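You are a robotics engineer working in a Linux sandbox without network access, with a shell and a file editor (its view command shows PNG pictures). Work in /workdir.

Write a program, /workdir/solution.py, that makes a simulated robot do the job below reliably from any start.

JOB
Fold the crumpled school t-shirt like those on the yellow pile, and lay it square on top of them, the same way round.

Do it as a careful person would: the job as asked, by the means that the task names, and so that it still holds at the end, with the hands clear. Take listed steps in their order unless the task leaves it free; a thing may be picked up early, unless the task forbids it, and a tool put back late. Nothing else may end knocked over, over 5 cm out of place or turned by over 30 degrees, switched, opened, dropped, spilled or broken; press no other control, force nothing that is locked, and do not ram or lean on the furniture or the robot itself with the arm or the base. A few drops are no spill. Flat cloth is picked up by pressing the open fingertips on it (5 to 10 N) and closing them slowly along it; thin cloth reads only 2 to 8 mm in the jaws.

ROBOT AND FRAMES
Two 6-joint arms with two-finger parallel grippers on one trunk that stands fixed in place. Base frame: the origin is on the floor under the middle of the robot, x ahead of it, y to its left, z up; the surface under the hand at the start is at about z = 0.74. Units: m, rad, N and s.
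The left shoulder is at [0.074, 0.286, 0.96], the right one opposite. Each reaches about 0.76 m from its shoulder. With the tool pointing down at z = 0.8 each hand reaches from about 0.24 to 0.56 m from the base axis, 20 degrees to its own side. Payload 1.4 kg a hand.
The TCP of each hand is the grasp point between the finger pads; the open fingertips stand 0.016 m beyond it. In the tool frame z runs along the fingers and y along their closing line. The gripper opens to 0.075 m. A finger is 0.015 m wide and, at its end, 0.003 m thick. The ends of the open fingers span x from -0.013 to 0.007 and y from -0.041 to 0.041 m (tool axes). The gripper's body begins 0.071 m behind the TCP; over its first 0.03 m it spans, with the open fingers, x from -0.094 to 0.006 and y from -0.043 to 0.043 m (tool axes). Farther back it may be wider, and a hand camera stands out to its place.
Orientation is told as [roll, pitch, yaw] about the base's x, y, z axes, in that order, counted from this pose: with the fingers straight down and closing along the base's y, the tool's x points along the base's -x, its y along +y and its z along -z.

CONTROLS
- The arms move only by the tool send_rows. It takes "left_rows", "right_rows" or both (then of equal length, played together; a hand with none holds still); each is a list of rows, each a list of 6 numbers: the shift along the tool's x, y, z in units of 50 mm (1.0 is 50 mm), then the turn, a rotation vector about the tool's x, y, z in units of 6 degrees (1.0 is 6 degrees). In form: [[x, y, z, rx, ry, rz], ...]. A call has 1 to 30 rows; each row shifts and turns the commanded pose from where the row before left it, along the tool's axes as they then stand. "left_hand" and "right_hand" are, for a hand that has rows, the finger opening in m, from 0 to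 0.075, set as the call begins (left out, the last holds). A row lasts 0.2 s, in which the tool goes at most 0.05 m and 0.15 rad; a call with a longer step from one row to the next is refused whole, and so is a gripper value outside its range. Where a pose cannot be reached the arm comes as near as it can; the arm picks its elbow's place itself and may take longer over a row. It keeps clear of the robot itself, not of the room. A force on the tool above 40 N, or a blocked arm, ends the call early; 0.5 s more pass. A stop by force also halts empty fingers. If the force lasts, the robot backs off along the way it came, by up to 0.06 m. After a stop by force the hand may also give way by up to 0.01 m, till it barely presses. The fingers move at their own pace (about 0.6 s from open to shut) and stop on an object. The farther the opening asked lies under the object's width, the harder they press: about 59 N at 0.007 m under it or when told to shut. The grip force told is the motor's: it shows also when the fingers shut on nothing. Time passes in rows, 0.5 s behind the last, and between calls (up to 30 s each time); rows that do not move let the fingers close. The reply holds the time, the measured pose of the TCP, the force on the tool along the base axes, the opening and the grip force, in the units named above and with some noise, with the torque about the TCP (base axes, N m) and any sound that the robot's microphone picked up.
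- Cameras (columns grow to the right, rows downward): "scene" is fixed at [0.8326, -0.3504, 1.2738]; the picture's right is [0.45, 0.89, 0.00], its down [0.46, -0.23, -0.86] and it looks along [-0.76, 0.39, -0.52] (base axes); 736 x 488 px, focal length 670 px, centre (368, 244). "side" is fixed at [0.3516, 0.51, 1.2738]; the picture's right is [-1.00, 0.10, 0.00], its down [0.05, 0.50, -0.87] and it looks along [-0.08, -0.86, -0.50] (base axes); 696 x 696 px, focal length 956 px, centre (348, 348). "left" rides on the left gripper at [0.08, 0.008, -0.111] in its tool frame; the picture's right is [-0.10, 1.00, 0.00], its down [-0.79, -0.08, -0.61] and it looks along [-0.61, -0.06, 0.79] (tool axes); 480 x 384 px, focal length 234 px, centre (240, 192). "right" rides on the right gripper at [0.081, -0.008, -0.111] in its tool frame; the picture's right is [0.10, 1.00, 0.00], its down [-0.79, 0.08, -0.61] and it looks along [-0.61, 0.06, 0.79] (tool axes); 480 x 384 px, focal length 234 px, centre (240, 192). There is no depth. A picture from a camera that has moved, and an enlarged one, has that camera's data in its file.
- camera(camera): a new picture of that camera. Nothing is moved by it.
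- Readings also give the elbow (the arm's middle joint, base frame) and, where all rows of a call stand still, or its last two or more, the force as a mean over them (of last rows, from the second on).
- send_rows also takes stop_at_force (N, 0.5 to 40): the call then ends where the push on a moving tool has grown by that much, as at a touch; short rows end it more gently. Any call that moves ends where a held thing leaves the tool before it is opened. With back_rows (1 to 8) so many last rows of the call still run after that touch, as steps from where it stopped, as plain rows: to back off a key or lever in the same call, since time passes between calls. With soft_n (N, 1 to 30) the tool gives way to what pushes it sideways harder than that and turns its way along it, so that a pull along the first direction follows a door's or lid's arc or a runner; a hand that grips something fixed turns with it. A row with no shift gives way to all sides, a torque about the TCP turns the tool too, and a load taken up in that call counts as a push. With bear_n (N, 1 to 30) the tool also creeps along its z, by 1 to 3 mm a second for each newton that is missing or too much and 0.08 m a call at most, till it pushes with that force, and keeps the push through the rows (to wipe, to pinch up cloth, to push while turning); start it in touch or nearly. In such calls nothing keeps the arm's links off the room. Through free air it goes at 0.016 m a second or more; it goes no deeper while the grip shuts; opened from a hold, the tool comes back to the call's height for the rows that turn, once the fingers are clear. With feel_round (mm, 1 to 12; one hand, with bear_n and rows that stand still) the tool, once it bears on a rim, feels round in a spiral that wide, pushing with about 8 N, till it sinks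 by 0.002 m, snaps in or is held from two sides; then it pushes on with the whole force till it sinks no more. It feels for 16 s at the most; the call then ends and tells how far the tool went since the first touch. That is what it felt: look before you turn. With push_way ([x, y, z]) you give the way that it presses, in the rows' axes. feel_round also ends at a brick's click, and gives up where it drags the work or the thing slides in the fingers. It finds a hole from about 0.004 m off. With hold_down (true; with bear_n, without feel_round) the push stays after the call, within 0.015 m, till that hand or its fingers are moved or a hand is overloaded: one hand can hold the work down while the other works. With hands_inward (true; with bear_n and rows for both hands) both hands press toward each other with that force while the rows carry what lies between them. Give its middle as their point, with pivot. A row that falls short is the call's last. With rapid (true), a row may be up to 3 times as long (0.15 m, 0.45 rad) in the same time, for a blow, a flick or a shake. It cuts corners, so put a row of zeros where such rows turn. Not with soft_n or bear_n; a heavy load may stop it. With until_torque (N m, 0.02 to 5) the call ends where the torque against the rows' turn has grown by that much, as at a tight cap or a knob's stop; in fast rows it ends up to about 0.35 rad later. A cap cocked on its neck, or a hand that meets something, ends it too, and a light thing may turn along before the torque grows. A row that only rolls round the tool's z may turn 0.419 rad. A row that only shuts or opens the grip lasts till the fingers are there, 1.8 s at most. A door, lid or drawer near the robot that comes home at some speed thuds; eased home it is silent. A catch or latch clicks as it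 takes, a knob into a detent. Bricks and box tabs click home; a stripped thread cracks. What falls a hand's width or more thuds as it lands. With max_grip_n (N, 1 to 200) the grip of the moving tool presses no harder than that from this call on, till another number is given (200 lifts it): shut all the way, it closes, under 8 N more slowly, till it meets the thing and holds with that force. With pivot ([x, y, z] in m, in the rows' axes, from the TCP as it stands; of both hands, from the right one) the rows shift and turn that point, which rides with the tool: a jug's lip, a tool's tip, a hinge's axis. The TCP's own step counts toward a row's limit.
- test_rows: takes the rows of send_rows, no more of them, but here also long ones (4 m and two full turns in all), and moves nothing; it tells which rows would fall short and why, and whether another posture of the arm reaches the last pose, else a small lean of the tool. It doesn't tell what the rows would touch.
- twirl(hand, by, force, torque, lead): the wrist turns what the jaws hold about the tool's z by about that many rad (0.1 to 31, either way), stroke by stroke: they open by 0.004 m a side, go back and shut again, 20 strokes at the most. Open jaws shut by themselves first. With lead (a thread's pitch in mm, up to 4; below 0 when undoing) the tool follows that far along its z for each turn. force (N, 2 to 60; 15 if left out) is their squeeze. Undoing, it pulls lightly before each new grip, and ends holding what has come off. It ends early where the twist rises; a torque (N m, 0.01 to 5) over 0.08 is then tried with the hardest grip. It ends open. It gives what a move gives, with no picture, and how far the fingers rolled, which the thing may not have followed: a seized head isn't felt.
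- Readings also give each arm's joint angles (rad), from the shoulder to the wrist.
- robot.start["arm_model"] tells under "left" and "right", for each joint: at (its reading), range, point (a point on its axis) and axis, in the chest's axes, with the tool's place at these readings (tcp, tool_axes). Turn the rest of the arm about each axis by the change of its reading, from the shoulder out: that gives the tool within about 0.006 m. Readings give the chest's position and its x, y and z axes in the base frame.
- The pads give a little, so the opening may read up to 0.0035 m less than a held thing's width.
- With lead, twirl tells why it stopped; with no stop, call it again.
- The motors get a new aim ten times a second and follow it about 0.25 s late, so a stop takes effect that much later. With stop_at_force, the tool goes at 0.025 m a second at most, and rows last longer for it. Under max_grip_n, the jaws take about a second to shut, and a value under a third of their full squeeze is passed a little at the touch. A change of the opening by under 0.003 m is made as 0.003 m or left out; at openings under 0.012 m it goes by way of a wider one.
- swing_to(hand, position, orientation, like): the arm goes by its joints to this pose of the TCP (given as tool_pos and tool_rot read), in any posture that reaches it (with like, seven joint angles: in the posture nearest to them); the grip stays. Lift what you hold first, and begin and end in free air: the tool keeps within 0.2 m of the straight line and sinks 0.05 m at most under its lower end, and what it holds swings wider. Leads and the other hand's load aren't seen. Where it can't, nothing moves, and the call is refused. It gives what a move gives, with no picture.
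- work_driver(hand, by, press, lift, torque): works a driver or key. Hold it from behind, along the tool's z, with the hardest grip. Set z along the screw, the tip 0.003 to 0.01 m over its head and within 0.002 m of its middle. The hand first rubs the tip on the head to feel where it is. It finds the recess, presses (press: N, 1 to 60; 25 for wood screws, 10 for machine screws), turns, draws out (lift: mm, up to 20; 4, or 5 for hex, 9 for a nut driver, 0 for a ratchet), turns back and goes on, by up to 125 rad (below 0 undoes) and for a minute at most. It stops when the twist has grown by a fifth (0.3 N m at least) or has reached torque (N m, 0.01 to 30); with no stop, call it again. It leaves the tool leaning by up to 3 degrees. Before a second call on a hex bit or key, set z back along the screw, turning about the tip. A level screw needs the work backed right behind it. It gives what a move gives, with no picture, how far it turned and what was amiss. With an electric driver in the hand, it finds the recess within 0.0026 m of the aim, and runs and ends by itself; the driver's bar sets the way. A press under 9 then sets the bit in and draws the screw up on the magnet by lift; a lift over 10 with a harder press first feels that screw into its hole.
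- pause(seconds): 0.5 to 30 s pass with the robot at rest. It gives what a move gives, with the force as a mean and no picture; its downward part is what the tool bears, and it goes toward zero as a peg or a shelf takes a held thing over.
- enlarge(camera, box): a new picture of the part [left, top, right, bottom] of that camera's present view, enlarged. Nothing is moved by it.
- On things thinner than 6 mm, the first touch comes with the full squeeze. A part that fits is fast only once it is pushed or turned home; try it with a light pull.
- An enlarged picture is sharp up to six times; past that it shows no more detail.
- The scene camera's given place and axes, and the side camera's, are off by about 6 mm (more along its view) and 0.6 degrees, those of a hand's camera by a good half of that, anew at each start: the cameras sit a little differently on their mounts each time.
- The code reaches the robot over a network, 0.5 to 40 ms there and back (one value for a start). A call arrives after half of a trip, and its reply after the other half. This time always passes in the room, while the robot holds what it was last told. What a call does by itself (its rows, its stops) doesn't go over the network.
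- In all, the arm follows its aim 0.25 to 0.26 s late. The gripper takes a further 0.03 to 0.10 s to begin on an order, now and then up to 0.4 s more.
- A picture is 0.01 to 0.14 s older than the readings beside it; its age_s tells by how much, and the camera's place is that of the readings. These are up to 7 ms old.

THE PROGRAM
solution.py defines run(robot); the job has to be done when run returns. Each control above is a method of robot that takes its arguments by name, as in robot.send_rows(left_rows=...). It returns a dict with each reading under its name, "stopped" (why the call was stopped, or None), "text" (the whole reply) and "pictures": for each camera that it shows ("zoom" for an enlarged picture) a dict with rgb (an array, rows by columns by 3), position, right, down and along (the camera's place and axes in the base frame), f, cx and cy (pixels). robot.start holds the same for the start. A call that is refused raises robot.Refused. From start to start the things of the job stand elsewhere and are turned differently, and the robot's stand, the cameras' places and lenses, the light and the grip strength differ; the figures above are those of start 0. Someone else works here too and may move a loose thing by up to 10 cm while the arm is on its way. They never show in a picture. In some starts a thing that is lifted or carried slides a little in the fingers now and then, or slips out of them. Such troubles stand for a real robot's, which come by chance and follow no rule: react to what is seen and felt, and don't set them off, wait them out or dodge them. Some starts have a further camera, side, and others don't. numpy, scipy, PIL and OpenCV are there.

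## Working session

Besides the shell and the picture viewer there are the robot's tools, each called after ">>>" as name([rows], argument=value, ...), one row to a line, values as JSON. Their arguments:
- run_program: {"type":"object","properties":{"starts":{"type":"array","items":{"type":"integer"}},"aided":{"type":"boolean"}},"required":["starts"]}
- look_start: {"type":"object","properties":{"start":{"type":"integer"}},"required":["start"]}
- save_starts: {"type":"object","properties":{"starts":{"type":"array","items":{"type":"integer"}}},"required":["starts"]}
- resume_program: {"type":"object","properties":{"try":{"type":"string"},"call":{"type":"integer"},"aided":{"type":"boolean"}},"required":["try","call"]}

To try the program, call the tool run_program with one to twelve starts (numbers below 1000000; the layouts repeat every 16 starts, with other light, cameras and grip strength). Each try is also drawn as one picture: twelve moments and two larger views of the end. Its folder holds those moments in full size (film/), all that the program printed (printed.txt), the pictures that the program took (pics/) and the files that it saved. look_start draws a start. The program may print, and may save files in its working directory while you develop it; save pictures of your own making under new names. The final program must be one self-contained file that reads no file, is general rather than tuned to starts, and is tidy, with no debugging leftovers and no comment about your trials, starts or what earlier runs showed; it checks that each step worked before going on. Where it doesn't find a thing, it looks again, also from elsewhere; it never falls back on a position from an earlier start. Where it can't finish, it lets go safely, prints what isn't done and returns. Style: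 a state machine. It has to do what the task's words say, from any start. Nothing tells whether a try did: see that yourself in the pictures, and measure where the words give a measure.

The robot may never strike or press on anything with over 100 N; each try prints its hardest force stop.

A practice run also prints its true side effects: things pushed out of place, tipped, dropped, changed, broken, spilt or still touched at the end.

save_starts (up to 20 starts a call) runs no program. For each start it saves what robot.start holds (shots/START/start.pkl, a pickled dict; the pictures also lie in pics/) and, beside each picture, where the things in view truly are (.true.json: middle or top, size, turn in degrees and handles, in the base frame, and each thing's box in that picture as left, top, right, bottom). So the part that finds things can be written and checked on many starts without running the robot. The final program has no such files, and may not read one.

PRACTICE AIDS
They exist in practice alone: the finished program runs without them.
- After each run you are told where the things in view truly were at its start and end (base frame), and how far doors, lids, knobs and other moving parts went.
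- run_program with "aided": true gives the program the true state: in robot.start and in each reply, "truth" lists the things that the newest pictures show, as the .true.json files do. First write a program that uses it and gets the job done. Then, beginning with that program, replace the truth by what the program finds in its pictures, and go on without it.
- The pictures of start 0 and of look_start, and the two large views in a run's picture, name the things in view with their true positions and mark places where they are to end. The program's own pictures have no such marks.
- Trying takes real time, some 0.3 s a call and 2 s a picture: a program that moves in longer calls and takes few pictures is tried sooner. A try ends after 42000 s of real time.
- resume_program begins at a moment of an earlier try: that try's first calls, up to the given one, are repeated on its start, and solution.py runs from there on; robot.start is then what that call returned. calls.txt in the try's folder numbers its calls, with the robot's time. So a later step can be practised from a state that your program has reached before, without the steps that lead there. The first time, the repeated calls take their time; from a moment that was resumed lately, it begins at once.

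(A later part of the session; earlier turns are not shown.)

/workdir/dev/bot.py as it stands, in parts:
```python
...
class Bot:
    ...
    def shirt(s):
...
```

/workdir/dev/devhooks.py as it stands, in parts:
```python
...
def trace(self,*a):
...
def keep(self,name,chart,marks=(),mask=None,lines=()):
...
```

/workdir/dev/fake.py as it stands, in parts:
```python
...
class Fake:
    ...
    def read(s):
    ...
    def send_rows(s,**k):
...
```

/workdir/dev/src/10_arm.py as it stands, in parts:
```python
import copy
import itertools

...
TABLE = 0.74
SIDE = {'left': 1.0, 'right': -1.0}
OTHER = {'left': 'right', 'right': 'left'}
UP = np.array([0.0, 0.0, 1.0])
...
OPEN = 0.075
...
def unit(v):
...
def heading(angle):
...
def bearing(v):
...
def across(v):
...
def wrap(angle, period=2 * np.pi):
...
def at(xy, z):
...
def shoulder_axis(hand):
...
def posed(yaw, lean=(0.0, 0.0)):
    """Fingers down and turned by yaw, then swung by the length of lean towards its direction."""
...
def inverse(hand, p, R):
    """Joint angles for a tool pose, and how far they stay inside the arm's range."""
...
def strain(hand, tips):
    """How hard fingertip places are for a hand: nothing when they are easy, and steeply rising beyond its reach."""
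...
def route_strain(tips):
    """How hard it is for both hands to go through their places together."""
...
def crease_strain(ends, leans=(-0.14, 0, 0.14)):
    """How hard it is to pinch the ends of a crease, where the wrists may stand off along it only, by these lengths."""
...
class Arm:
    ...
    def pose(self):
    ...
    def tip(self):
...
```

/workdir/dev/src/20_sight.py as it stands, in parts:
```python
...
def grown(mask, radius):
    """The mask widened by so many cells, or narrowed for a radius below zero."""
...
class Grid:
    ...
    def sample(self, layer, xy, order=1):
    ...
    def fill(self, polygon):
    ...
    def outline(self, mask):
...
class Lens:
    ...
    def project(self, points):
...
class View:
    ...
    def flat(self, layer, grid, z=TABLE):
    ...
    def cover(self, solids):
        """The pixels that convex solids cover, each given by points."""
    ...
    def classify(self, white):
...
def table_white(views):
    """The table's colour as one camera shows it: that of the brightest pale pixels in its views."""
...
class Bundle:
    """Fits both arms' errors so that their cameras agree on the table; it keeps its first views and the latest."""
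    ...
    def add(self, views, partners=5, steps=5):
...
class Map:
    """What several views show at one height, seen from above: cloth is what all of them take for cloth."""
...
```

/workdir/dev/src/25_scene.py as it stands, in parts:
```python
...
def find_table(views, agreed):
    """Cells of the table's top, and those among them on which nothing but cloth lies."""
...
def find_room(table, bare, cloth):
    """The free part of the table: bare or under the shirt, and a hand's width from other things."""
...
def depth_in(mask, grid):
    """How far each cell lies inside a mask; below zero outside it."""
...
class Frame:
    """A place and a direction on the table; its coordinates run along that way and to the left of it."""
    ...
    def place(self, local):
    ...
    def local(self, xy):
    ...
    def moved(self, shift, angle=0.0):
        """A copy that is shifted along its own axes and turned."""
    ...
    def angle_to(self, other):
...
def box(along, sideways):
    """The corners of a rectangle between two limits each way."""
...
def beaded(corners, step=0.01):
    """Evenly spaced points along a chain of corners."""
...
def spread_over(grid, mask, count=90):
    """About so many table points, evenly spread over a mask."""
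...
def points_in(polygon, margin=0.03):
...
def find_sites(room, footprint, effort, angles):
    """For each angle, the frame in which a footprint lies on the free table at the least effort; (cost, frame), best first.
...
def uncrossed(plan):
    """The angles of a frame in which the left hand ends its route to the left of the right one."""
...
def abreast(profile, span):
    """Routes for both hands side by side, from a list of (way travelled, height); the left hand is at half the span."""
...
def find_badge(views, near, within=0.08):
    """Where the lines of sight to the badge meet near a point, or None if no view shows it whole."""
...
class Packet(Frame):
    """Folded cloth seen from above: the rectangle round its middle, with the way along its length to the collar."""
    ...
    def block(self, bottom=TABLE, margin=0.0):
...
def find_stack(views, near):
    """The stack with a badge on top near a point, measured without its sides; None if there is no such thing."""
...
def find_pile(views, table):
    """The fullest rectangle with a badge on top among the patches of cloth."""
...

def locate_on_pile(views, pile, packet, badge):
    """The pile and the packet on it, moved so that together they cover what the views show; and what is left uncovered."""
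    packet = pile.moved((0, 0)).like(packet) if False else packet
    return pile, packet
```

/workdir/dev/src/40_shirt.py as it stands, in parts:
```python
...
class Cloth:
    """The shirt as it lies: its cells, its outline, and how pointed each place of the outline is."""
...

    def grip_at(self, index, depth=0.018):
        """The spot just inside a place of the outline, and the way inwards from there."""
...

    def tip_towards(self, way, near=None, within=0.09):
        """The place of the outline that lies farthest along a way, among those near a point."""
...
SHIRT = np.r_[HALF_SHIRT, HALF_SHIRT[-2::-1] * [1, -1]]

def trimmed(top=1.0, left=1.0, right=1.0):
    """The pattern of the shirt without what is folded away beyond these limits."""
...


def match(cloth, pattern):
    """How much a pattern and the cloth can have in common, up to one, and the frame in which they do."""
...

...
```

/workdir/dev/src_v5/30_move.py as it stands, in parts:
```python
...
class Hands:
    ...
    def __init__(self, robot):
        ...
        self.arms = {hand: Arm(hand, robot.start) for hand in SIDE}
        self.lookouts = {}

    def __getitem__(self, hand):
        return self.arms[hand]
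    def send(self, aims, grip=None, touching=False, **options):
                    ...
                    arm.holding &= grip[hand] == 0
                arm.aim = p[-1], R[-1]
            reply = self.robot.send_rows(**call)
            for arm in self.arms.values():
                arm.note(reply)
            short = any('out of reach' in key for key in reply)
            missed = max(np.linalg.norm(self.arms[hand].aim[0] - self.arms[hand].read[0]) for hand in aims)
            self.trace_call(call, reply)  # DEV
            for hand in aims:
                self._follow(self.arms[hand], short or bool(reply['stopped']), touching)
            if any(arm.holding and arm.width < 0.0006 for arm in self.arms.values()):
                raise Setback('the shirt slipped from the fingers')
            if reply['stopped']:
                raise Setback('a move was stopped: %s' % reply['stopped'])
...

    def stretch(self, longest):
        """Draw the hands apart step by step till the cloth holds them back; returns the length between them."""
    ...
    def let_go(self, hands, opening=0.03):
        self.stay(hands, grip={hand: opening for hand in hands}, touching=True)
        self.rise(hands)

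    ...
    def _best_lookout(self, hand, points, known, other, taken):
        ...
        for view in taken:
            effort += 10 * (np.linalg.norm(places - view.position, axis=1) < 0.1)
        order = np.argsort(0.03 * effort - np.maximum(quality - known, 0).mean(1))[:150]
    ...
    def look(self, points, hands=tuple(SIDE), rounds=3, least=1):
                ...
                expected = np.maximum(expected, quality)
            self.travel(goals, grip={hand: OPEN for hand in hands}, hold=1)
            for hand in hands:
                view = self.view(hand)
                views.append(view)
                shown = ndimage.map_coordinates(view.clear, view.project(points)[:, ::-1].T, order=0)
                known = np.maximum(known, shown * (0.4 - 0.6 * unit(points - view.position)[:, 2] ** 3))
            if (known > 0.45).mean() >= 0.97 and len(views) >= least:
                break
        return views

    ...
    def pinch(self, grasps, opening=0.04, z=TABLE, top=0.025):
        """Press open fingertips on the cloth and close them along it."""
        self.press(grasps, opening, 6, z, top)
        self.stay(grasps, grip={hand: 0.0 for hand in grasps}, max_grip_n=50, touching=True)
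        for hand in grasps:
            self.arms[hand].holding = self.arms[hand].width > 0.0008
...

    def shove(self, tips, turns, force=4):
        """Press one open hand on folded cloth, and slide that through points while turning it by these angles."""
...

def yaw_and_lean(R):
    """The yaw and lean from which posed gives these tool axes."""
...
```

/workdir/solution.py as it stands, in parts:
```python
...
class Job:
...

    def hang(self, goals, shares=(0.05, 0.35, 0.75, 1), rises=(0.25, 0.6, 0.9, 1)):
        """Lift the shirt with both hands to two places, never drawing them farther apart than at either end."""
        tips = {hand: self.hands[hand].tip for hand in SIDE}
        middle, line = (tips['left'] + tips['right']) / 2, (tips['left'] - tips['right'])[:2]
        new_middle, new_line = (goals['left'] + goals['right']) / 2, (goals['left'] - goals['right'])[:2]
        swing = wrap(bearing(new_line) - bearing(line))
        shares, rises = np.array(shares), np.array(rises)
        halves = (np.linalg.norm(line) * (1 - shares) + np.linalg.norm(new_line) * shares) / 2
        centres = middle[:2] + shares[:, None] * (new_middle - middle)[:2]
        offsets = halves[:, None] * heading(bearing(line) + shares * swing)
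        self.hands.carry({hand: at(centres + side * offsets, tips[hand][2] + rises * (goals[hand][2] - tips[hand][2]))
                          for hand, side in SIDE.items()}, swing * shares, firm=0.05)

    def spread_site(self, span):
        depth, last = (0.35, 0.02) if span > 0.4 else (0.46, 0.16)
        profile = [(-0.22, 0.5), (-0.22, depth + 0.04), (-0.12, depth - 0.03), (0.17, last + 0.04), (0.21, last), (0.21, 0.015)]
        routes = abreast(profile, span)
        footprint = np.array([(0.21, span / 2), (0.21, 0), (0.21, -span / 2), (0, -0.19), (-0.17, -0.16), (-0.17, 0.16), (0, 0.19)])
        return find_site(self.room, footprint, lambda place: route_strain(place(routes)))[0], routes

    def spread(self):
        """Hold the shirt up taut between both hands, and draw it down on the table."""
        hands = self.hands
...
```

View /tmp/v.png

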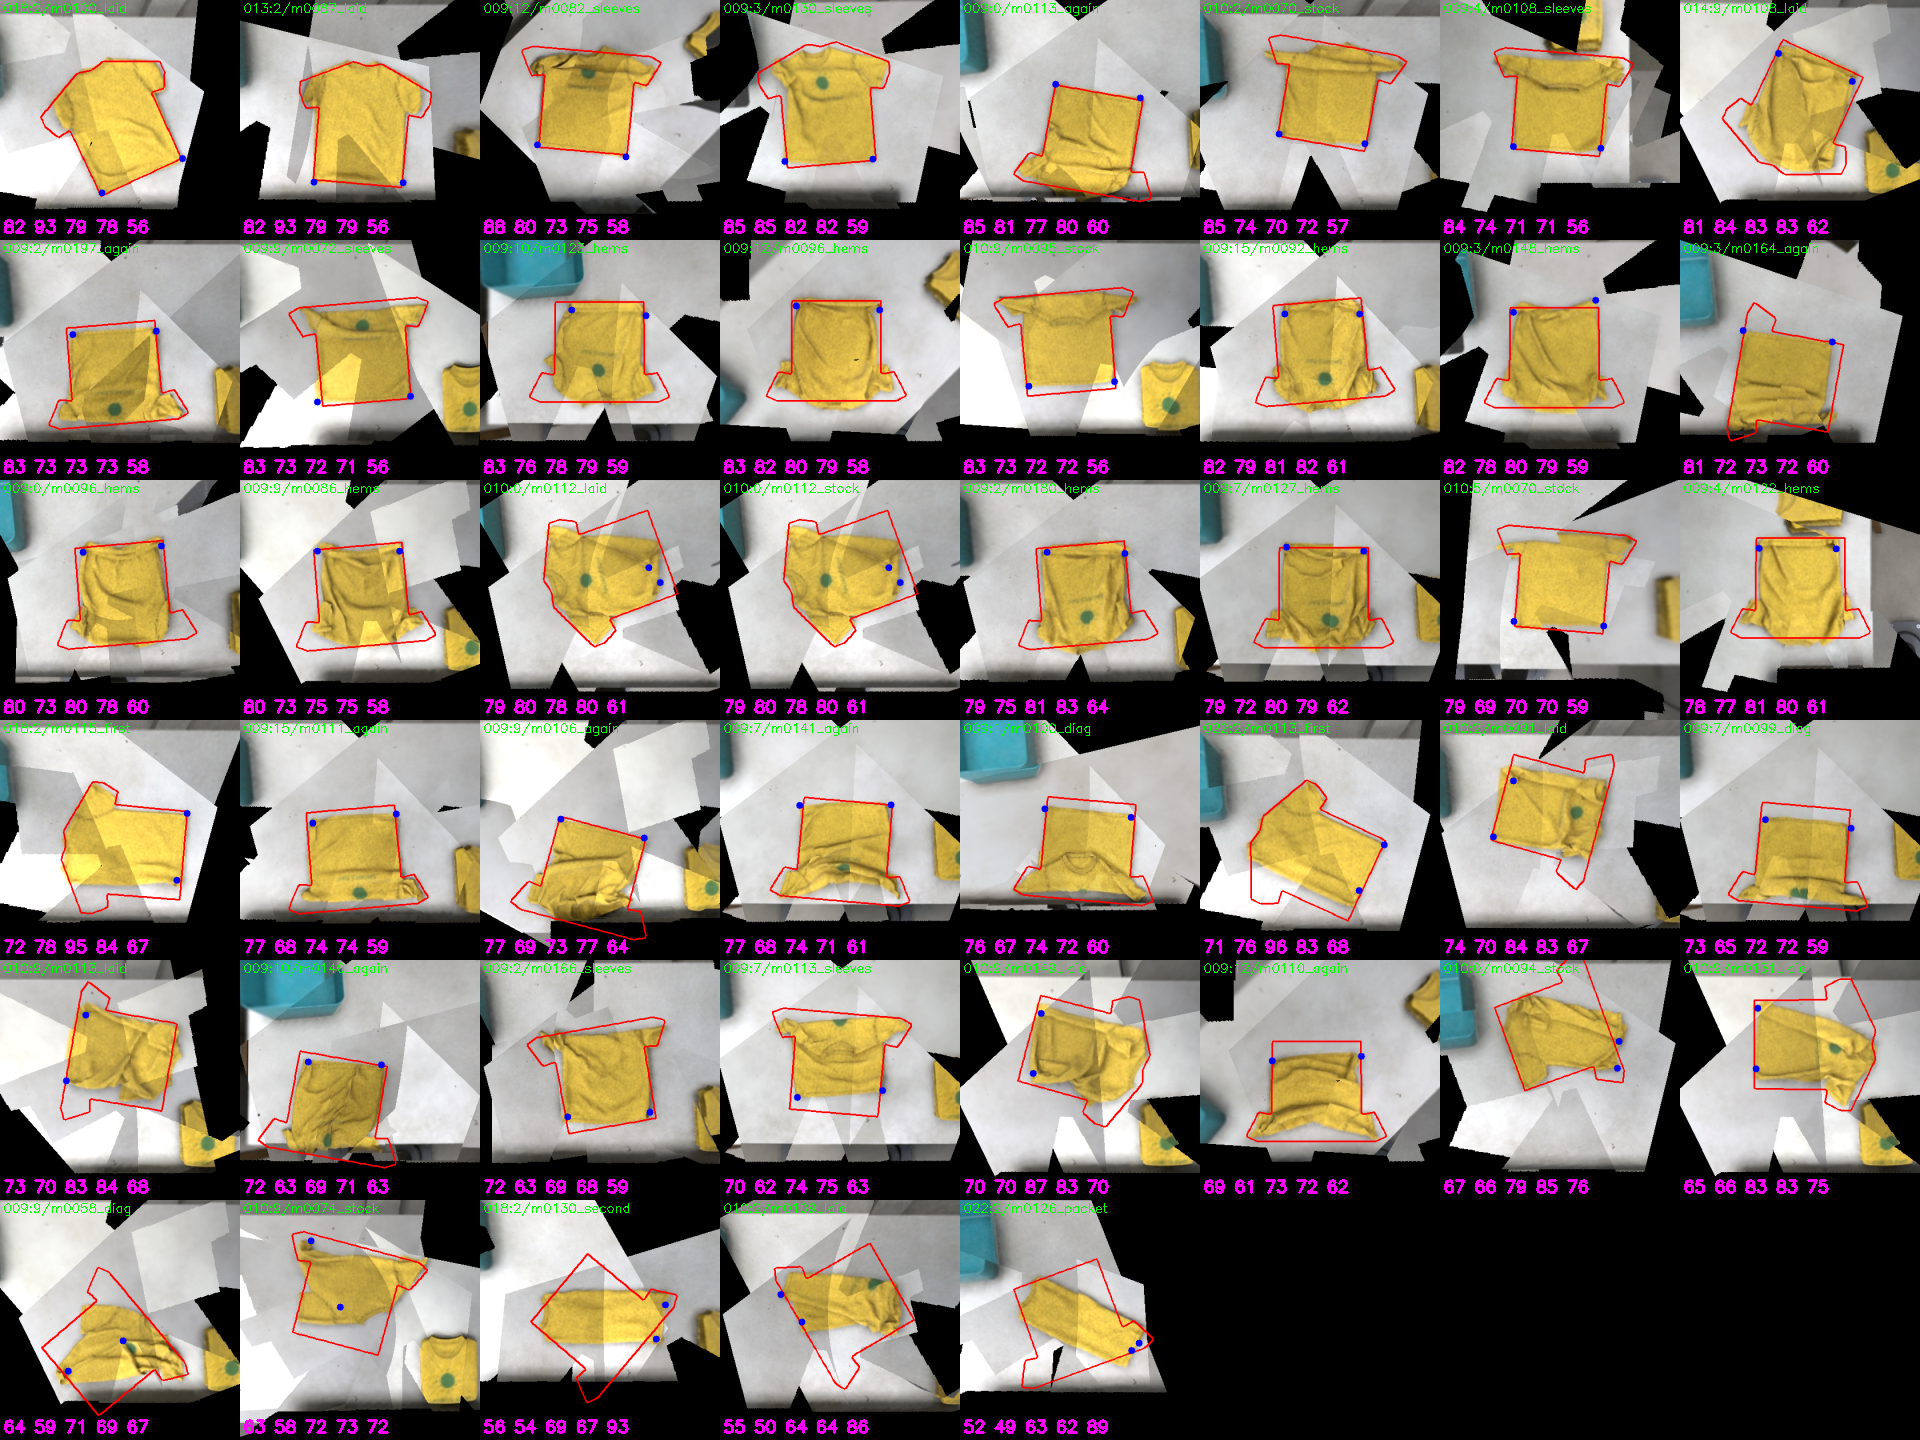

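```bash
cd /workdir; python3 - <<'E'
p='/workdir/dev/src/25_scene.py'; s=open(p).read()
a=s.index('def locate_on_pile')
s=s[:a]+'''def locate_on_pile(views, pile, packet, badge):
    """The pile and the packet on it, moved so that they cover the cloth in the views with the badge at its place."""
    packet = copy.copy(packet)
    packet.origin, packet.way, packet.top = badge[:2], pile.way, pile.top + 0.01
    zones = [view.clear & view.cover([pile.block(TABLE, 0.12)]) for view in views]
    area = sum((view.clear & view.cover([pile.block()])).sum() for view in views)

    def both(change):
        return pile.moved(change[:2], 7 * change[2]), packet.moved(change[3:5], 7 * change[5]).moved(-packet.badge)

    def misfit(change):
        below, above = both(change)
        wrong = sum(((view.cover([below.block(), above.block(pile.top)]) != view.cloth) & zone).sum()
                    for view, zone in zip(views, zones))
        return wrong / area + 1.2 * np.abs(change[:3]).sum() + change[3:] ** 2 @ (500, 500, 5)

    change = np.zeros(6)
    for step in np.repeat([0.02, 0.01, 0.005, 0.0025], 4):
        change = min(change + step * np.r_[np.zeros((1, 6)), np.eye(6), -np.eye(6)], key=misfit)
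    return both(change)


def way_round(pile, packet, beyond):
    """Frames that take the packet round the pile to a place in line with it, so far beyond its middle."""
    shares = np.linspace(0, 1, 9)
    line = np.linspace(pile.local(packet.origin), (beyond, 0), len(shares))
    askew = pile.angle_to(packet) * np.maximum(1 - 1.4 * shares, 0)
    keep_out = np.stack([beyond + np.minimum(0.07 * np.abs(askew), 0.035), np.full(len(shares), pile.width / 2 + 0.16)], -1)
    line[1:] /= np.minimum((np.abs(line) / keep_out).max(1), 1)[1:, None]
    return [pile.moved(*step) for step in zip(line, askew)]
'''
open(p,'w').write(s)

p='/workdir/dev/src/30_move.py'; s=open(p).read()
s=s.replace('''        self.lookouts = {}

''','''        self.lookouts, self.bundle, self.time = {}, None, 0.0

''')
s=s.replace('''                arm.aim = p[-1], R[-1]
            reply = self.robot.send_rows(**call)
            for arm in self.arms.values():
''','''            try:
                reply = self.robot.send_rows(**call)
            except self.robot.Refused as refusal:
                raise Setback('a move was refused: %s' % refusal)
            self.time = reply['time']
            for hand, (places, axes) in aims.items():
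                self.arms[hand].aim = places[:first + 30][-1], axes[:first + 30][-1]
            for arm in self.arms.values():
''')
s=s.replace('''            if any(arm.holding and arm.width < 0.0006 for arm in self.arms.values()):
                raise Setback('the shirt slipped from the fingers')
''','''            for arm in self.arms.values():
                if arm.holding and arm.width < 0.0006:
                    arm.holding = False
                    raise Setback('the shirt slipped from the fingers')
''')
s=s.replace("places - view.position, axis=1","places - view.lens.position, axis=1")
s=s.replace('''for hand in hands}, hold=1)
            for hand in hands:
                view = self.view(hand)
                views.append(view)
                shown = ndimage.map_coordinates(view.clear, view.project(points)[:, ::-1].T, order=0)
                known = np.maximum(known, shown * (0.4 - 0.6 * unit(points - view.position)[:, 2] ** 3))
            if (known > 0.45).mean() >= 0.97 and len(views) >= least:
                break
''','''for hand in hands}, hold=3)
            for view in map(self.view, hands):
                views.append(view)
                shown = ndimage.map_coordinates(view.clear, view.lens.project(points)[:, ::-1].T, order=0)
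                known = np.maximum(known, shown * (0.4 - 0.6 * unit(points - view.lens.position)[:, 2] ** 3))
            if (known > 0.45).mean() >= 0.97 and len(views) >= least:
                break
        self.bundle.add(views)
''')
a=s.index('    def shove(self'); b=s.index('def yaw_and_lean')
s=s[:a]+'''    def shove(self, frames, z, force):
        """Press one open hand on the packet and slide it through frames, as far as that hand gets."""
        options = []
        for count, hand in itertools.product((len(frames), len(frames) // 2 + 1), SIDE):
            near = frames[count - 1].local(shoulder_axis(hand))
            hold = np.clip(unit(near) * 1.5 * max(np.linalg.norm(near) - 0.6, 0), (-0.065, -0.04), (0.05, 0.04))
            tips = at([frame.place(hold) for frame in frames[:count]], z)
            axes, cost = self.level_axes(hand, tips, np.unwrap([frames[0].angle_to(frame) for frame in frames[:count]]))
            options.append((cost + 1.5 * (count < len(frames)), hand, tips, axes))
        cost, hand, tips, axes = min(options, key=cheapest)
        self.trace('shove', hand, round(cost, 2), np.r_[yaw_and_lean(axes[0])], np.r_[yaw_and_lean(axes[-1])], tips[0], tips[-1], frames[-1].origin)  # DEV
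        if cost > 4:
            raise Setback('the folded shirt is out of reach')
        self.press({hand: (tips[0, :2], axes[0])}, OPEN, force, z, 0.04)
        sunk = self.arms[hand].pose[0][2] - z
        self.glide({hand: (tips[1:] + sunk * UP, axes[1:])}, step=0.03, swing=0.12, bear_n=force, touching=True)
        self.rise([hand], z + 0.11, firm=2)


'''+s[b:]
s=s.replace('''    def stretch(self, longest):''','''    def hang(self, goals, shares=(0.05, 0.35, 0.75, 1), rises=(0.25, 0.6, 0.9, 1)):
        """Lift the shirt with both hands to two places, never drawing them farther apart than at either end."""
        tips = {hand: arm.tip for hand, arm in self.arms.items()}
        middle, line = (tips['left'] + tips['right']) / 2, (tips['left'] - tips['right'])[:2]
        new_middle, new_line = (goals['left'] + goals['right']) / 2, (goals['left'] - goals['right'])[:2]
        swing = wrap(bearing(new_line) - np.pi / 2) - wrap(bearing(line) - np.pi / 2)
        shares, rises = np.array(shares), np.array(rises)
        halves = (np.linalg.norm(line) * (1 - shares) + np.linalg.norm(new_line) * shares) / 2
        centres = middle[:2] + shares[:, None] * (new_middle - middle)[:2]
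        offsets = halves[:, None] * heading(bearing(line) + shares * swing)
        self.carry({hand: at(centres + side * offsets, tips[hand][2] + rises * (goals[hand][2] - tips[hand][2]))
                    for hand, side in SIDE.items()}, swing * shares, firm=0.05)

    def lay_crease(self, routes, out, tilt=0.6):
        """Bring a held crease down along routes, tilt it outwards, and leave it with a stroke that lays its ridge flat."""
        tilts = -out * np.minimum(np.linspace(0, tilt + 0.2, len(routes['left'])), tilt)[:, None]
        self.carry(routes, tilts=tilts, firm=6, step=0.04)
        self.stay(routes, grip={hand: 0.025 for hand in routes}, touching=True)
        self.carry({hand: route[-1] + at(np.outer([0.02, 0.025], out), [0.012, 0.09]) for hand, route in routes.items()},
                   tilts=tilts[-1], firm=2, step=0.04)

    def stretch(self, longest):''')
open(p,'w').write(s)
E
cat > dev/src/00_head.py <<'E'
"""Folds a crumpled t-shirt like those on the pile, and lays it square on top of them.

The hand cameras map the table and tell the arms' errors. The shirt is opened out by hanging it from its corners,
and laid flat with its badge up. Both sides are tucked beneath it and the lower half is rolled under; the packet
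is slid into line with the pile and drawn up onto it. After every step the shirt is looked at again, and the shape
that it is found in decides which state comes next.
"""
E
cat > dev/src/50_job.py <<'E'

# ---------------------------------------------------------------- the job

# Postures for the first look round: radius, outward swing, height, lean and spin of the tool.
SURVEY = [(0.20, -35, 1.02, 0, 0), (0.30, -35, 0.98, 0, 60), (0.25, -25, 1.08, 20, 0), (0.42, -10, 0.95, 0, -80),
          (0.42, 20, 0.90, 25, 0), (0.33, 40, 0.98, 0, 0), (0.22, 35, 1.02, 0, 0)]
# How far from the hem the hands hold the crease of a side.
CREASE = np.array([0.025, 0.375])
# Ways of the fingertips as (distance, height). The hem: towards the collar, from where the hem is to lie.
HEM_LAY = np.array([(0.41, 0.49), (0.40, 0.42), (0.37, 0.36), (0.07, 0.08), (0.01, 0.04)])
# The creases of the sides: outwards, from where the first is to lie and from where the second is pinched.
FIRST_TUCK = np.array([(-0.37, 0.38), (-0.345, 0.32), (-0.14, 0.13), (-0.075, 0.05), (-0.035, 0.027), (0.0, 0.018)])
SECOND_TUCK = np.array([(-0.02, 0.03), (-0.075, 0.11), (-0.15, 0.168), (-0.118, 0.155), (-0.09, 0.095), (-0.075, 0.045),
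                        (-0.045, 0.026), (-0.015, 0.018)])
# The middle crease: towards the collar, from where it is pinched.
ROLL = np.array([(0.015, 0.035), (0.07, 0.1), (0.13, 0.124), (0.05, 0.124), (-0.05, 0.115), (-0.125, 0.09), (-0.165, 0.05),
                 (-0.19, 0.022)])
DRAG_HEIGHT = 0.065
TIME_LIMIT, STEP_LIMIT = 1100, 90


def crease_routes(profile, side, offset, upper):
    """Routes for both ends of a side's crease in the shirt's frame, with the upper hand at the shoulder."""
    profile = (np.array(profile, float) + (offset, 0)) * (side, 1)
    return {hand: np.insert(profile, 0, along, 1) for hand, along in zip((OTHER[upper], upper), CREASE)}


def part(routes, first, last=None):
    return {hand: route[first:last] for hand, route in routes.items()}


def nearer_hand(xy):
    return min(SIDE, key=lambda hand: np.linalg.norm(xy[:2] - shoulder_axis(hand)[:2]))


class Job:
    """The state machine: each state is a method that returns the next one, or None at the end."""

    def __init__(self, robot):
        self.hands = Hands(robot)
        self.table = self.free = self.room = self.pile = None
        self.cloth = self.frame = self.packet = self.site = self.ends = None
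        self.lead, self.side, self.lay_sign, self.span = 'left', 1, 1, 0.0
        self.folds, self.tries, self.stacking = 0, collections.Counter(), False
        self.undone = 'the shirt is not folded'

    def attempt(self, name, most):
        """Count a try of a step; whether it may still be made before the shirt is shaken out anew."""
        self.tries[name] += 1
        return self.tries[name] <= most

    # ---- looking

    def survey(self):
        """Look all round, fit the arms' errors, and find the table, the pile and the shirt."""
        hands, views = self.hands, []
        for radius, swing, height, lean, spin in SURVEY:
            goals = {}
            for hand, side in SIDE.items():
                out = heading(np.radians(swing * side))
                R = posed(np.radians((swing + spin) * side), out * np.radians(lean))
                goals[hand] = inverse(hand, at(shoulder_axis(hand)[:2] + radius * out, height), R)[0]
            hands.travel(goals, hold=2)
            views += map(hands.view, SIDE)
        for hand, arm in hands.arms.items():
            own = [view for view in views if view.lens.hand == hand]
            arm.white = table_white(own)
            for view in own:
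                view.classify(arm.white)
        hands.bundle = Bundle(hands.arms, views)
        self.table, bare = find_table(views, hands.bundle.agreed)
        self.free = find_room(self.table, bare, Map(views, ROOM).cloth)
        self.pile = find_pile(views, self.table)
        if self.pile is None:
            self.pile = find_pile(views + hands.look(spread_over(ROOM, self.table), least=6), self.table)
        if self.pile is None:
            raise Setback('no pile is in sight')
        self.see_pile()
        self.cloth = self.shirt_in(views, ROOM)
        self.keep('survey', self.cloth.chart, lines=[(self.pile.corners(), (255, 0, 0)), (ROOM.outline(self.room > 0), (0, 0, 255))])  # DEV
        self.see_shirt(points_in(self.cloth.outline))
        return self.take_stock

    def view_pile(self):
        points = at(points_in(self.pile.corners(), 0.06), self.pile.top)
        return self.hands.look(points, [nearer_hand(self.pile.origin)], least=3)

    def note_pile(self, views):
        """Take over the pile's place from these views; whether they show it well, and about where it was."""
        old = self.pile
        new = find_stack(views, at(old.place(old.badge), old.top))
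        self.trace('pile', *((new.origin, new.way, new.top, new.length, new.width, new.badge, new.fullness) if new else ()))  # DEV
        whole = new is not None and new.fullness > 0.93 and max(abs(new.length - old.length), abs(new.width - old.width)) < 0.03
        if whole:
            self.pile = new
        self.room = depth_in(self.free & ~ROOM.fill(self.pile.corners(0.02)), ROOM)
        return whole and np.linalg.norm(new.origin - old.origin) < 0.04

    def see_pile(self):
        """Measure the pile from near by, and once more if it is not where it was."""
        if not self.note_pile(self.view_pile()):
            self.note_pile(self.view_pile())

    def shirt_in(self, views, grid):
        """The largest patch of cloth on the table beside the pile."""
        for view in views:
            view.clear &= ~view.cover([self.pile.block(TABLE, 0.008)])
        chart = Map(views, grid)
        chart.cloth &= ROOM.sample(self.table, grid.xy) > 0.5
        blobs = chart.blobs()
        if not blobs:
            raise Setback('the shirt is not where it was')
        return Cloth(chart, blobs[0])

    def see_shirt(self, expected, hands=tuple(SIDE), least=1):
        """Look at the points where the shirt should be, and then at whatever of its outline is still unseen."""
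        grid = around(expected.mean(0), max(0.42, np.ptp(expected, axis=0).max() / 2 + 0.1))
        views = self.hands.look(expected, hands, least=least)
        self.cloth = self.shirt_in(views, grid)
        for _ in range(2):
            unseen = grown(self.cloth.mask, 4) & ~self.cloth.chart.seen & ~grid.fill(self.pile.corners(0.04))
            if unseen.sum() < 30 or any(arm.holding for arm in self.hands.arms.values()):
                break
            views += self.hands.look(spread_over(grid, grown(unseen, 12), 40), hands, rounds=1)
            self.cloth = self.shirt_in(views, grid)

    def see_packet(self, frame):
        """Look at the packet from at least two sides, with the hands that are near it."""
        hands = [hand for hand in SIDE if np.linalg.norm(frame.origin - shoulder_axis(hand)[:2]) < 0.75] or list(SIDE)
        self.see_shirt(points_in(frame.place(box((-0.12, 0.12), (-0.1, 0.1)))), hands, 2)

    def take_stock(self):
        """Tell from the shirt's shape how far the work has got, and choose the next step."""
        cloth, pile = self.cloth, self.pile
        badge = cloth.badge(0.012 if self.folds > 1 else 0.004)
        if self.folds > 1 and badge is not None:
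            self.packet = packet = Packet(cloth.grid, cloth.mask, badge, TABLE + 0.02)
            self.trace('packet', packet.origin, packet.way, np.array([packet.length, packet.width, packet.fullness, packet.overhang]), packet.badge, badge[2])  # DEV
            self.keep('packet', cloth.chart, [badge], cloth.mask, [(packet.corners(), (255, 0, 0))])  # DEV
            neat = packet.fullness > 0.88 and packet.overhang < 0.022 and abs(packet.badge[1]) < 0.022
            if neat and abs(packet.width - pile.width - 0.005) < 0.027:
                if self.folds > 2 and abs(packet.length - pile.length - 0.008) < 0.027:
                    return self.stage
                if abs(packet.length - COLLAR[0]) < 0.035 and self.attempt('roll', 3):
                    return self.roll
        if self.folds and badge is not None:
            fit, self.frame, self.side = max((match(cloth, HALF_FOLDED * (1, side)) + (side,) for side in (1, -1)), key=cheapest)
            self.trace('half', round(fit, 3), self.side, self.frame.origin, self.frame.way, self.frame.local(badge))  # DEV
            if fit > 0.89 and self.attempt('second side', 3):
                return self.second_side
        fit, self.frame = match(cloth, FLAT)
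        body_fit, body = match(cloth, BODY)
        self.trace('stock', round(fit, 3), round(body_fit, 3), self.frame.origin, self.frame.way, badge is not None and self.frame.local(badge))  # DEV
        self.keep('stock', cloth.chart, [], cloth.mask, [(self.frame.place(FLAT), (0, 255, 0)), (body.place(BODY), (255, 0, 0))])  # DEV
        if fit > max(body_fit, 0.8):
            return self.judge_lay(fit, badge is not None)
        if body_fit > 0.7 and self.attempt('hem', 5):
            self.frame = body
            return self.take_hem
        return self.take_corners if self.ends and self.attempt('corners', 3) else self.take_tip

    def judge_lay(self, fit, face_up):
        """The next step for a shirt that lies about flat: to fold it, to turn it over, or to lay one of its ends anew."""
        self.frame, misses = settle(self.frame, self.cloth, RIM)
        top, hem = (np.percentile(np.abs(misses[end]), 80) for end in (RIM[:, 0] > 0.3, RIM[:, 0] < 0.3))
        self.trace('lay', self.frame.origin, self.frame.way, np.array([top, hem]), (misses[::3] * 1000).round())  # DEV
        allowed = 0.014 + 0.003 * self.tries['hem']
        if face_up and max(top, hem) < allowed and fit > 0.85 and self.attempt('first side', 3):
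            return self.first_side
        if not self.attempt('hem', 5):
            return self.take_tip
        if top < 0.03 and not face_up:
            return self.turn_over
        return self.take_sleeves if hem > top and not self.ends else self.take_hem

    # ---- opening the shirt out

    def trail_site(self, lead):
        """The effort, frame and route for drawing the shirt out behind one hand."""
        route, ends = [(-0.22, 0, 0.56), (-0.1, 0, 0.47), (0.27, 0, 0.2)], [(-0.2, 0, 0), (-0.05, 0, 0)]
        plan = {lead: route + ends, OTHER[lead]: ends}
        sites = find_sites(self.room, box((-0.2, 0.3), (-0.08, 0.08)),
                           lambda place: sum(strain(*item).sum(1) for item in place(plan).items()),
                           SIDE[lead] * np.radians(np.arange(-30, 151, 15)))
        effort, site = min(((cost + 0.03 * (bearing(site.way) - SIDE[lead]) ** 2, site) for cost, site in sites), key=cheapest)
        return effort, site, site.above(route)

    def take_tip(self):
        """Pinch up the most pointed place of the outline."""
        cloth, options = self.cloth, []
        for hand in SIDE:
            effort = self.trail_site(hand)[0]
            for index in np.argsort(cloth.bluntness)[:150:6]:
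                grasps, cost = self.hands.choose({hand: cloth.grip_at(index, 0.025)})
                options.append((effort + cloth.bluntness[index] + 0.05 * cost, hand, grasps))
        _, self.lead, grasps = min(options, key=cheapest)
        self.hands.pinch(grasps)
        return self.start_afresh

    def start_afresh(self):
        """Forget all progress: the shirt is in one hand, by any place."""
        self.folds, self.lay_sign, self.ends, self.stacking = 0, 1, None, False
        self.undone = 'the shirt is not folded'
        self.tries.clear()
        return self.trail

    def trail(self):
        """Let the shirt hang from one hand and draw it out on the table, so that its lowest corner lies free."""
        hands, lead = self.hands, self.lead
        site, route = self.trail_site(lead)[1:]
        here = hands[lead].tip
        hands.carry({lead: [at(here, max(here[2], TABLE + 0.25)), at((here + route[0]) / 2, TABLE + 0.5), *route]}, firm=0)
        self.see_shirt(points_in(site.place(box((-0.24, 0.08), (-0.08, 0.08)))), [OTHER[lead]])
        corner = self.cloth.grip_at(self.cloth.tip_towards(-site.way))
        self.trace('trail', lead, site.origin, site.way, 'tip', site.local(corner[0]))  # DEV
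        self.keep('trail', self.cloth.chart, [corner[0]], self.cloth.mask)  # DEV
        if self.attempt('trail', 1):
            hands.let_go([lead])
            hands.pinch(hands.choose({lead: corner})[0])
            return self.trail
        hands.pinch(hands.choose({OTHER[lead]: corner})[0])
        return self.spread

    def spread_site(self, span):
        """The frame and routes for laying the shirt down from two corners so far apart."""
        depth, last = (0.35, 0.04) if span > 0.4 else (0.46, 0.16)
        profile = [(-0.2, 0.48), (-0.2, depth + 0.04), (-0.14, depth - 0.04), (0.16, last + 0.04), (0.2, last), (0.2, 0.03)]
        plan = abreast(profile, self.lay_sign * span)
        hem = abreast([(-0.14, 0)], self.lay_sign * 0.3)
        footprint = np.array([(0.21, span / 2), (0.24, 0), (0.21, -span / 2), (0, -0.19), (-0.17, -0.16), (-0.17, 0.16), (0, 0.19)])
        site = find_sites(self.room, footprint, lambda place: route_strain(place(plan)) + route_strain(place(hem)),
                          uncrossed(plan))[0][1]
        return site, site.routes(plan)

    def spread(self):
        """Hold the shirt up taut between both hands, and draw it down on the table."""
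        hands = self.hands
        apart = np.clip(np.linalg.norm(hands['left'].tip - hands['right'].tip), 0.25, 0.43)
        hands.hang({hand: route[0] for hand, route in
                    self.spread_site(0.48)[0].routes(abreast([(-0.17, 0.48)], self.lay_sign * apart)).items()})
        self.span = hands.stretch(0.52) - 0.012
        self.site, routes = self.spread_site(self.span)
        self.trace('spread', round(self.span, 3), self.site.origin, self.site.way)  # DEV
        hands.carry(routes, firm=0.05)
        self.ends, self.lay_sign = {hand: route[-1, :2] for hand, route in routes.items()}, 1
        hands.let_go(list(SIDE))
        self.see_shirt(points_in(self.site.place(box((-0.2, 0.24), (-self.span / 2 - 0.03, self.span / 2 + 0.03)))))
        return self.take_stock

    def take_corners(self):
        """Pinch the corner that hung lowest, and of the two that were held the one that is likely its mate."""
        cloth, site, options = self.cloth, self.site, []
        apex = cloth.grip_at(cloth.tip_towards(-site.way))
        for hand, end in self.ends.items():
            corner = cloth.grip_at(cloth.tip_towards(unit(end - self.ends[OTHER[hand]]) + 0.5 * site.way, end, 0.05))
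            apart = np.linalg.norm(corner[0] - apex[0])
            grasps, cost = self.hands.choose({hand: corner, OTHER[hand]: apex})
            options.append((0.002 * cost + (-apart if self.span > 0.4 else apart), grasps))
        self.ends = None
        self.hands.pinch(min(options, key=cheapest)[1])
        return self.spread

    def take_pair(self, corner, outwards):
        """Pinch a corner of the pattern and its mirror image; returns the side of the shirt that the left hand has."""
        cloth, frame = self.cloth, self.frame
        corners = [cloth.grip_at(cloth.tip_towards(np.multiply(outwards, (1, side)) @ frame.axes, frame.place(corner * (1, side)), 0.06))
                   for side in (1, -1)]
        options = []
        for side in (1, -1):
            grasps, cost = self.hands.choose(dict(zip(SIDE, corners[::side])))
            options.append((cost - 3 * side * frame.way[0], side, grasps))
        cost, side, grasps = min(options, key=cheapest)
        self.span, self.ends, self.folds = np.linalg.norm(corners[0][0] - corners[1][0]), None, 0
        self.trace('pair', round(cost, 2), side, 'span', self.span)  # DEV
        self.hands.pinch(grasps)
        return side

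    def take_sleeves(self):
        """Pinch both sleeves, to lay the shirt down with the same face up."""
        self.lay_sign = self.take_pair(SLEEVE, (0.3, 1))
        return self.spread

    def turn_over(self):
        """Pinch both sleeves, to lay the shirt down the other way, with the other face up."""
        self.lay_sign = -self.take_pair(SLEEVE, (0.3, 1))
        return self.spread

    def take_hem(self):
        """Pinch both corners of the hem."""
        self.side = self.take_pair(HEM, (-1, 1))
        return self.lay_flat

    def lay_flat(self):
        """Hold the shirt up by its hem, and draw it down with the collar trailing, where a crease will be in reach."""
        hands, plan = self.hands, abreast(HEM_LAY, self.side * min(self.span, 0.3))
        creases = [crease_routes([(0, 0)], side, 0.09, upper) for side in (1, -1) for upper in SIDE]

        def effort(place):
            return route_strain(place(plan)) + np.min([crease_strain(place(ends)) for ends in creases], 0)

        cost, self.frame = find_sites(self.room, SHIRT, effort, uncrossed(plan))[0]
        self.trace('lay site', self.frame.origin, self.frame.way, round(cost, 2))  # DEV
        routes = self.frame.routes(plan)
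        hands.hang({hand: route[0] for hand, route in routes.items()})
        hands.carry(part(routes, 1), firm=0.5, step=0.04, tilts=np.outer([0, 0, 0.3, 0.5], self.frame.way))
        hands.let_go(list(SIDE))
        self.see_shirt(points_in(self.frame.place(SHIRT)))
        return self.take_stock

    # ---- folding

    def crease_grasps(self, frame, ends, along, goals=None, turning=0.0):
        """Grasps and their cost for both ends of a crease that runs along a way, with the fingers closing across it."""
        return self.hands.choose({hand: (frame.place(end[0, :2]), along) for hand, end in ends.items()}, 0.25, goals, turning)

    def middle_crease(self, frame, along, half):
        """The better grasps for the crease across a strip, their cost, and the side that the left hand has."""
        return min((self.crease_grasps(frame, abreast([(along, 0)], 2 * half * side), across(frame.way)) + (side,)
                    for side in (1, -1)), key=lambda option: option[1])

    def strip_sites(self, side, upper):
        """Costs and frames for laying the first crease, such that the other two will be in reach."""
        half, fold = self.pile.width / 2, COLLAR[0] - self.pile.length
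        plan = crease_routes(np.r_[FIRST_TUCK, [(0.04, 0.08)]], side, half, upper)

        def effort(place):
            second = [crease_strain(place(crease_routes([(0, 0)], -side, half, hand))) for hand in SIDE]
            middle = [crease_strain(place(abreast([(fold, 0)], span)), [0.05])
                      + route_strain(place(abreast([(fold + ROLL[-1, 0] - 0.025, 0.02)], span))) for span in (-0.156, 0.156)]
            return route_strain(place(plan)) + np.min(second, 0) + np.min(middle, 0)

        sites = []
        for cost, site in find_sites(self.room, np.r_[HALF_FOLDED[::5] * (1, -side)], effort, uncrossed(plan))[:5]:
            second = min(self.crease_grasps(site, crease_routes([(0, 0)], -side, half, hand), site.way)[1] for hand in SIDE)
            middle = self.middle_crease(site, fold, half - 0.012)[1]
            sites.append((3 * cost + min(second, 20) + min(middle, 20) + 0.3 * abs(site.angle_to(self.pile)), site))
        return sorted(sites, key=cheapest)

    def first_side(self):
        """Hang the shirt from the crease of one side, and lay it down with that side beneath."""
        hands, frame, half, options = self.hands, self.frame, self.pile.width / 2, []
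        for side, upper in itertools.product((1, -1), SIDE):
            ends = crease_routes([(-0.003, 0)], side, half, upper)
            if SIDE[upper] * frame.way[1] > -0.3 and self.crease_grasps(frame, ends, frame.way)[1] < 12:
                for effort, site in self.strip_sites(side, upper)[:2]:
                    routes = site.routes(crease_routes(FIRST_TUCK, side, half, upper))
                    grasps, cost = self.crease_grasps(frame, ends, frame.way, {hand: route[-1] for hand, route in routes.items()},
                                                      frame.angle_to(site))
                    options.append((cost + effort, side, site, routes, grasps))
        self.trace('first', [(round(o[0], 1), o[1], o[2].origin, round(np.degrees(bearing(o[2].way)))) for o in options])  # DEV
        if not options:
            return self.take_hem
        _, side, site, routes, grasps = min(options, key=cheapest)
        self.trace('  grasps', grasps and [(h, g[0], np.r_[yaw_and_lean(g[1])]) for h, g in grasps.items()])  # DEV
        hands.pinch(grasps)
        self.folds, self.ends = 1, None
        hands.hang({hand: route[0] for hand, route in routes.items()})
        hands.lay_crease(part(routes, 1), side * across(site.way))
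        self.see_shirt(points_in(site.place(HALF_FOLDED * (1, -side))))
        return self.take_stock

    def second_side(self):
        """Pinch the other crease, lift it till its side hangs, and lay it back with that side beneath."""
        hands, side, wanted = self.hands, self.side, self.pile.width + 0.005
        frame, misses = settle(self.frame, self.cloth, (RIM * (1, side))[(RIM[:, 1] > -0.06) | (RIM[:, 0] < 0.01) & (RIM[:, 1] > -0.06)])
        edge = frame.local(self.cloth.outline) * (1, -side)
        edge = edge[(edge[:, 0] > 0.07) & (edge[:, 0] < 0.37) & (edge[:, 1] > 0)]
        first = np.polyval(np.polyfit(*edge.T, 1), CREASE)
        ends = np.c_[CREASE, side * (np.clip(2 * first[1], wanted, wanted + 0.012) - 0.008 - first)]
        self.trace('second', frame.origin, frame.way, first, ends[:, 1], np.abs(misses).max().round(3))  # DEV
        self.keep('first', self.cloth.chart, frame.place(ends), self.cloth.mask, [(frame.place(SHIRT), (0, 255, 0))])  # DEV
        grasps, cost = min((self.crease_grasps(frame, dict(zip(order, ends[:, None])), frame.way)
                            for order in itertools.permutations(SIDE)), key=lambda option: option[1])
        self.trace('tuck', round(cost, 2), grasps and [(h, g[0], np.r_[yaw_and_lean(g[1])]) for h, g in grasps.items()])  # DEV
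        hands.pinch(grasps)
        self.folds, out = 2, side * across(frame.way)
        routes = {hand: at(spot + SECOND_TUCK[:, :1] * out, TABLE + SECOND_TUCK[:, 1]) for hand, (spot, _) in grasps.items()}
        hands.carry(part(routes, 0, 3), firm=2, step=0.045)
        hands.lay_crease(part(routes, 3), out)
        self.see_shirt(points_in(frame.place(box((0, COLLAR[0]), (-0.1, 0.1)))))
        return self.take_stock

    def roll(self):
        """Pinch the middle crease, and draw it low over the hem, so that the lower half rolls beneath the upper."""
        hands, strip = self.hands, self.packet
        length, half = self.pile.length + 0.008, strip.width / 2 - 0.012
        crease = strip.moved((strip.length / 2 - length, 0))
        grasps, cost, side = self.middle_crease(crease, 0, half)
        self.trace('roll', round(cost, 2), grasps and [(h, g[0], np.r_[yaw_and_lean(g[1])]) for h, g in grasps.items()])  # DEV
        hands.pinch(grasps, 0.045, top=0.04)
        self.folds, routes = 3, crease.routes(abreast(ROLL, side * (2 * half + 0.004)))
        hands.carry(part(routes, 0, 5), firm=6, step=0.045)
        hands.lay_crease(part(routes, 5), -strip.way, 0.4)
        self.see_pile()
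        self.see_packet(crease.moved((ROLL[-1, 0] + length / 2, 0)))
        return self.take_stock

    # ---- stacking

    def stage(self):
        """Slide the packet round the pile until it lies in line with it, beyond its collar."""
        packet, pile = self.packet, self.pile
        self.undone = 'the folded shirt is not on the pile'
        beyond, (along, sideways) = (pile.length + packet.length) / 2 + 0.035, pile.local(packet.origin)
        allowed = 0.02 + 0.006 * self.tries['stage']
        if abs(sideways) < allowed and abs(pile.angle_to(packet)) < 6 * allowed and -0.025 < along - beyond < 0.05:
            return self.stack
        if not self.attempt('stage', 6):
            return None
        frames = way_round(pile, packet, beyond)
        frames[-1].origin += 0.008 * unit(frames[-1].origin - frames[-2].origin)
        self.hands.shove(frames, TABLE, 4)
        self.see_packet(frames[-1])
        return self.take_stock

    def stack(self):
        """Take the packet by the middle of its fold, and draw it up onto the pile."""
        hands, packet, pile = self.hands, self.packet, self.pile
        hand, step = nearer_hand(pile.origin), pile.top - TABLE
        spot, goal = packet.place((0.004 - packet.length / 2, 0)), pile.place((0.012 - packet.length / 2, 0))
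        line, far = Frame(spot, goal - spot), np.linalg.norm(goal - spot)
        route = line.above([(-0.012, 0, 0.04), (-0.008, 0, step + 0.05), (0.06, 0, step + DRAG_HEIGHT),
                            (far - 0.07, 0, step + DRAG_HEIGHT), (far - 0.03, 0, step + 0.038), (far, 0, step + 0.018)])
        grasps, cost = hands.choose({hand: (spot, across(packet.way))}, 0.5, {hand: route[-1]})
        self.trace('stack', hand, round(cost, 2), grasps and np.r_[yaw_and_lean(grasps[hand][1])], spot, goal)  # DEV
        hands.pinch(grasps, top=0.04)
        self.stacking = True
        hands.carry({hand: route[:3]}, packet.angle_to(pile), firm=4, step=0.035)
        hands.carry({hand: route[3:]}, tilts=np.outer([-0.2, -0.5, -0.6], line.way), firm=4, step=0.03)
        hands.stay([hand], grip={hand: 0.03}, touching=True)
        hands.rise([hand], pile.top + 0.11, firm=2)
        return self.square_up

    def square_up(self):
        """See how the packet lies on the pile, and slide it square if it does not."""
        views = self.view_pile()
        badge = find_badge(views, at(self.pile.place(self.packet.badge), self.pile.top + 0.015), 0.1)
        if badge is None:
            self.stacking = False
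            raise Setback('the badge does not show on the pile')
        pile, packet = locate_on_pile(views, self.pile, self.packet, badge)
        shift, askew = packet.local(pile.origin), packet.angle_to(pile)
        error = np.linalg.norm(shift) + 0.11 * abs(askew)
        self.trace('on pile', badge, 'pile', pile.origin, round(self.pile.angle_to(pile), 3), 'shift', shift, round(askew, 3), round(error, 3))  # DEV
        self.keep('stacked', Map(views, around(pile.origin, 0.24), pile.top + 0.008), lines=[(pile.corners(), (255, 0, 0)), (packet.corners(), (0, 0, 255))])  # DEV
        if error > 0.012 + 0.002 * self.tries['square'] and self.attempt('square', 4):
            self.hands.shove([packet.moved(share * shift, share * askew) for share in np.linspace(0, 1.2, 4)], pile.top, 2.5)
            return self.square_up
        self.undone = 'the shirt does not lie square on the pile' if error > 0.025 else None
        return None

    # ---- when something goes wrong

    def recover(self):
        """After a setback: go on with the shirt as it hangs from one hand, or let it go and look for it anew."""
        hands = self.hands
        hanging = [hand for hand, arm in hands.arms.items() if arm.holding and arm.tip[2] > TABLE + 0.22]
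        if hanging:
            self.lead = hanging[0]
            hands.let_go([OTHER[self.lead]], OPEN)
            return self.start_afresh
        hands.let_go(list(SIDE), OPEN)
        if self.room is None:
            return self.survey
        if self.stacking:
            return self.square_up
        self.see_pile()
        self.see_shirt(spread_over(ROOM, self.table & (np.linalg.norm(ROOM.xy, axis=-1) < 0.85)))
        self.see_shirt(points_in(self.cloth.outline))
        return self.take_stock

    def finish(self):
        """Leave the hands open and clear of everything."""
        self.hands.let_go([hand for hand, arm in self.hands.arms.items() if arm.width < 0.02], OPEN)
        self.hands.stand_aside(list(SIDE))


def run(robot):
    job = Job(robot)
    state = job.survey
    for _ in range(STEP_LIMIT):
        if state is None or job.hands.time > TIME_LIMIT:
            break
        try:
            state = state()
        except (Setback, ValueError, IndexError, TypeError) as setback:
            print('setback:', setback)
            state = job.recover
    try:
        job.finish()
    except Setback as setback:
        print('the hands are not parked:', setback)
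    print('not done: ' + job.undone if job.undone else 'the shirt lies folded on the pile')
E
python3 - <<'E'
p='/workdir/dev/src/10_arm.py'; s=open(p).read()
s=s.replace('import copy\n','import collections\nimport copy\n',1); open(p,'w').write(s)
p='/workdir/dev/src/40_shirt.py'; s=open(p).read()
s=s.replace('''    def grip_at(self''','''    def badge(self, height):
        """Where the badge shows on the cloth, which is about so thick; None if it does not."""
        spots = grown(grown(self.chart.badge & self.mask, -4), 4)
        if not spots.any():
            return None
        return find_badge(self.chart.views, at(np.median(self.grid.xy[spots], 0), TABLE + height))

    def grip_at(self''')
a=s.index('def trimmed'); b=s.index('def match(')
s=s[:a].rstrip('\n')+'''
# Its outline with the sleeves curled in a little: flat, with the collar flopped over, and with its right side beneath.
FLAT, BODY, HALF_FOLDED = (np.clip(beaded(np.r_[SHIRT, SHIRT[:1]]), (0, right), (top, 0.23))
                           for top, right in ((1, -0.23), (0.35, -0.23), (1, -0.09)))
# The points of that outline that keep their places: the hem, the sides, the shoulders and the collar.
RIM = FLAT[(FLAT[:, 0] < 0.21) | (FLAT[:, 0] > 0.38)]


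'''+s[b:]
open(p,'w').write(s)
p='/workdir/dev/src/50_job.py'; s=open(p).read()
s=s.replace("[(RIM[:, 1] > -0.06) | (RIM[:, 0] < 0.01) & (RIM[:, 1] > -0.06)]","[RIM[:, 1] > -0.06]").replace("np.r_[HALF_FOLDED[::5] * (1, -side)]","HALF_FOLDED[::5] * (1, -side)")
open(p,'w').write(s)
p='/workdir/dev/src/30_move.py'; s=open(p).read()
s=s.replace('''        """Press open fingertips on the cloth and close them along it."""
''','''        """Press open fingertips on the cloth and close them along it."""
        if grasps is None:
            raise Setback('the shirt is out of reach')
''')
s=s.replace('''        self.stay(hands, grip={hand: opening for hand in hands}, touching=True)
        self.rise(hands)''','''        if hands:
            self.stay(hands, grip={hand: opening for hand in hands}, touching=True)
            self.rise(hands)''')
open(p,'w').write(s)
E
```

```text
(no output)
```

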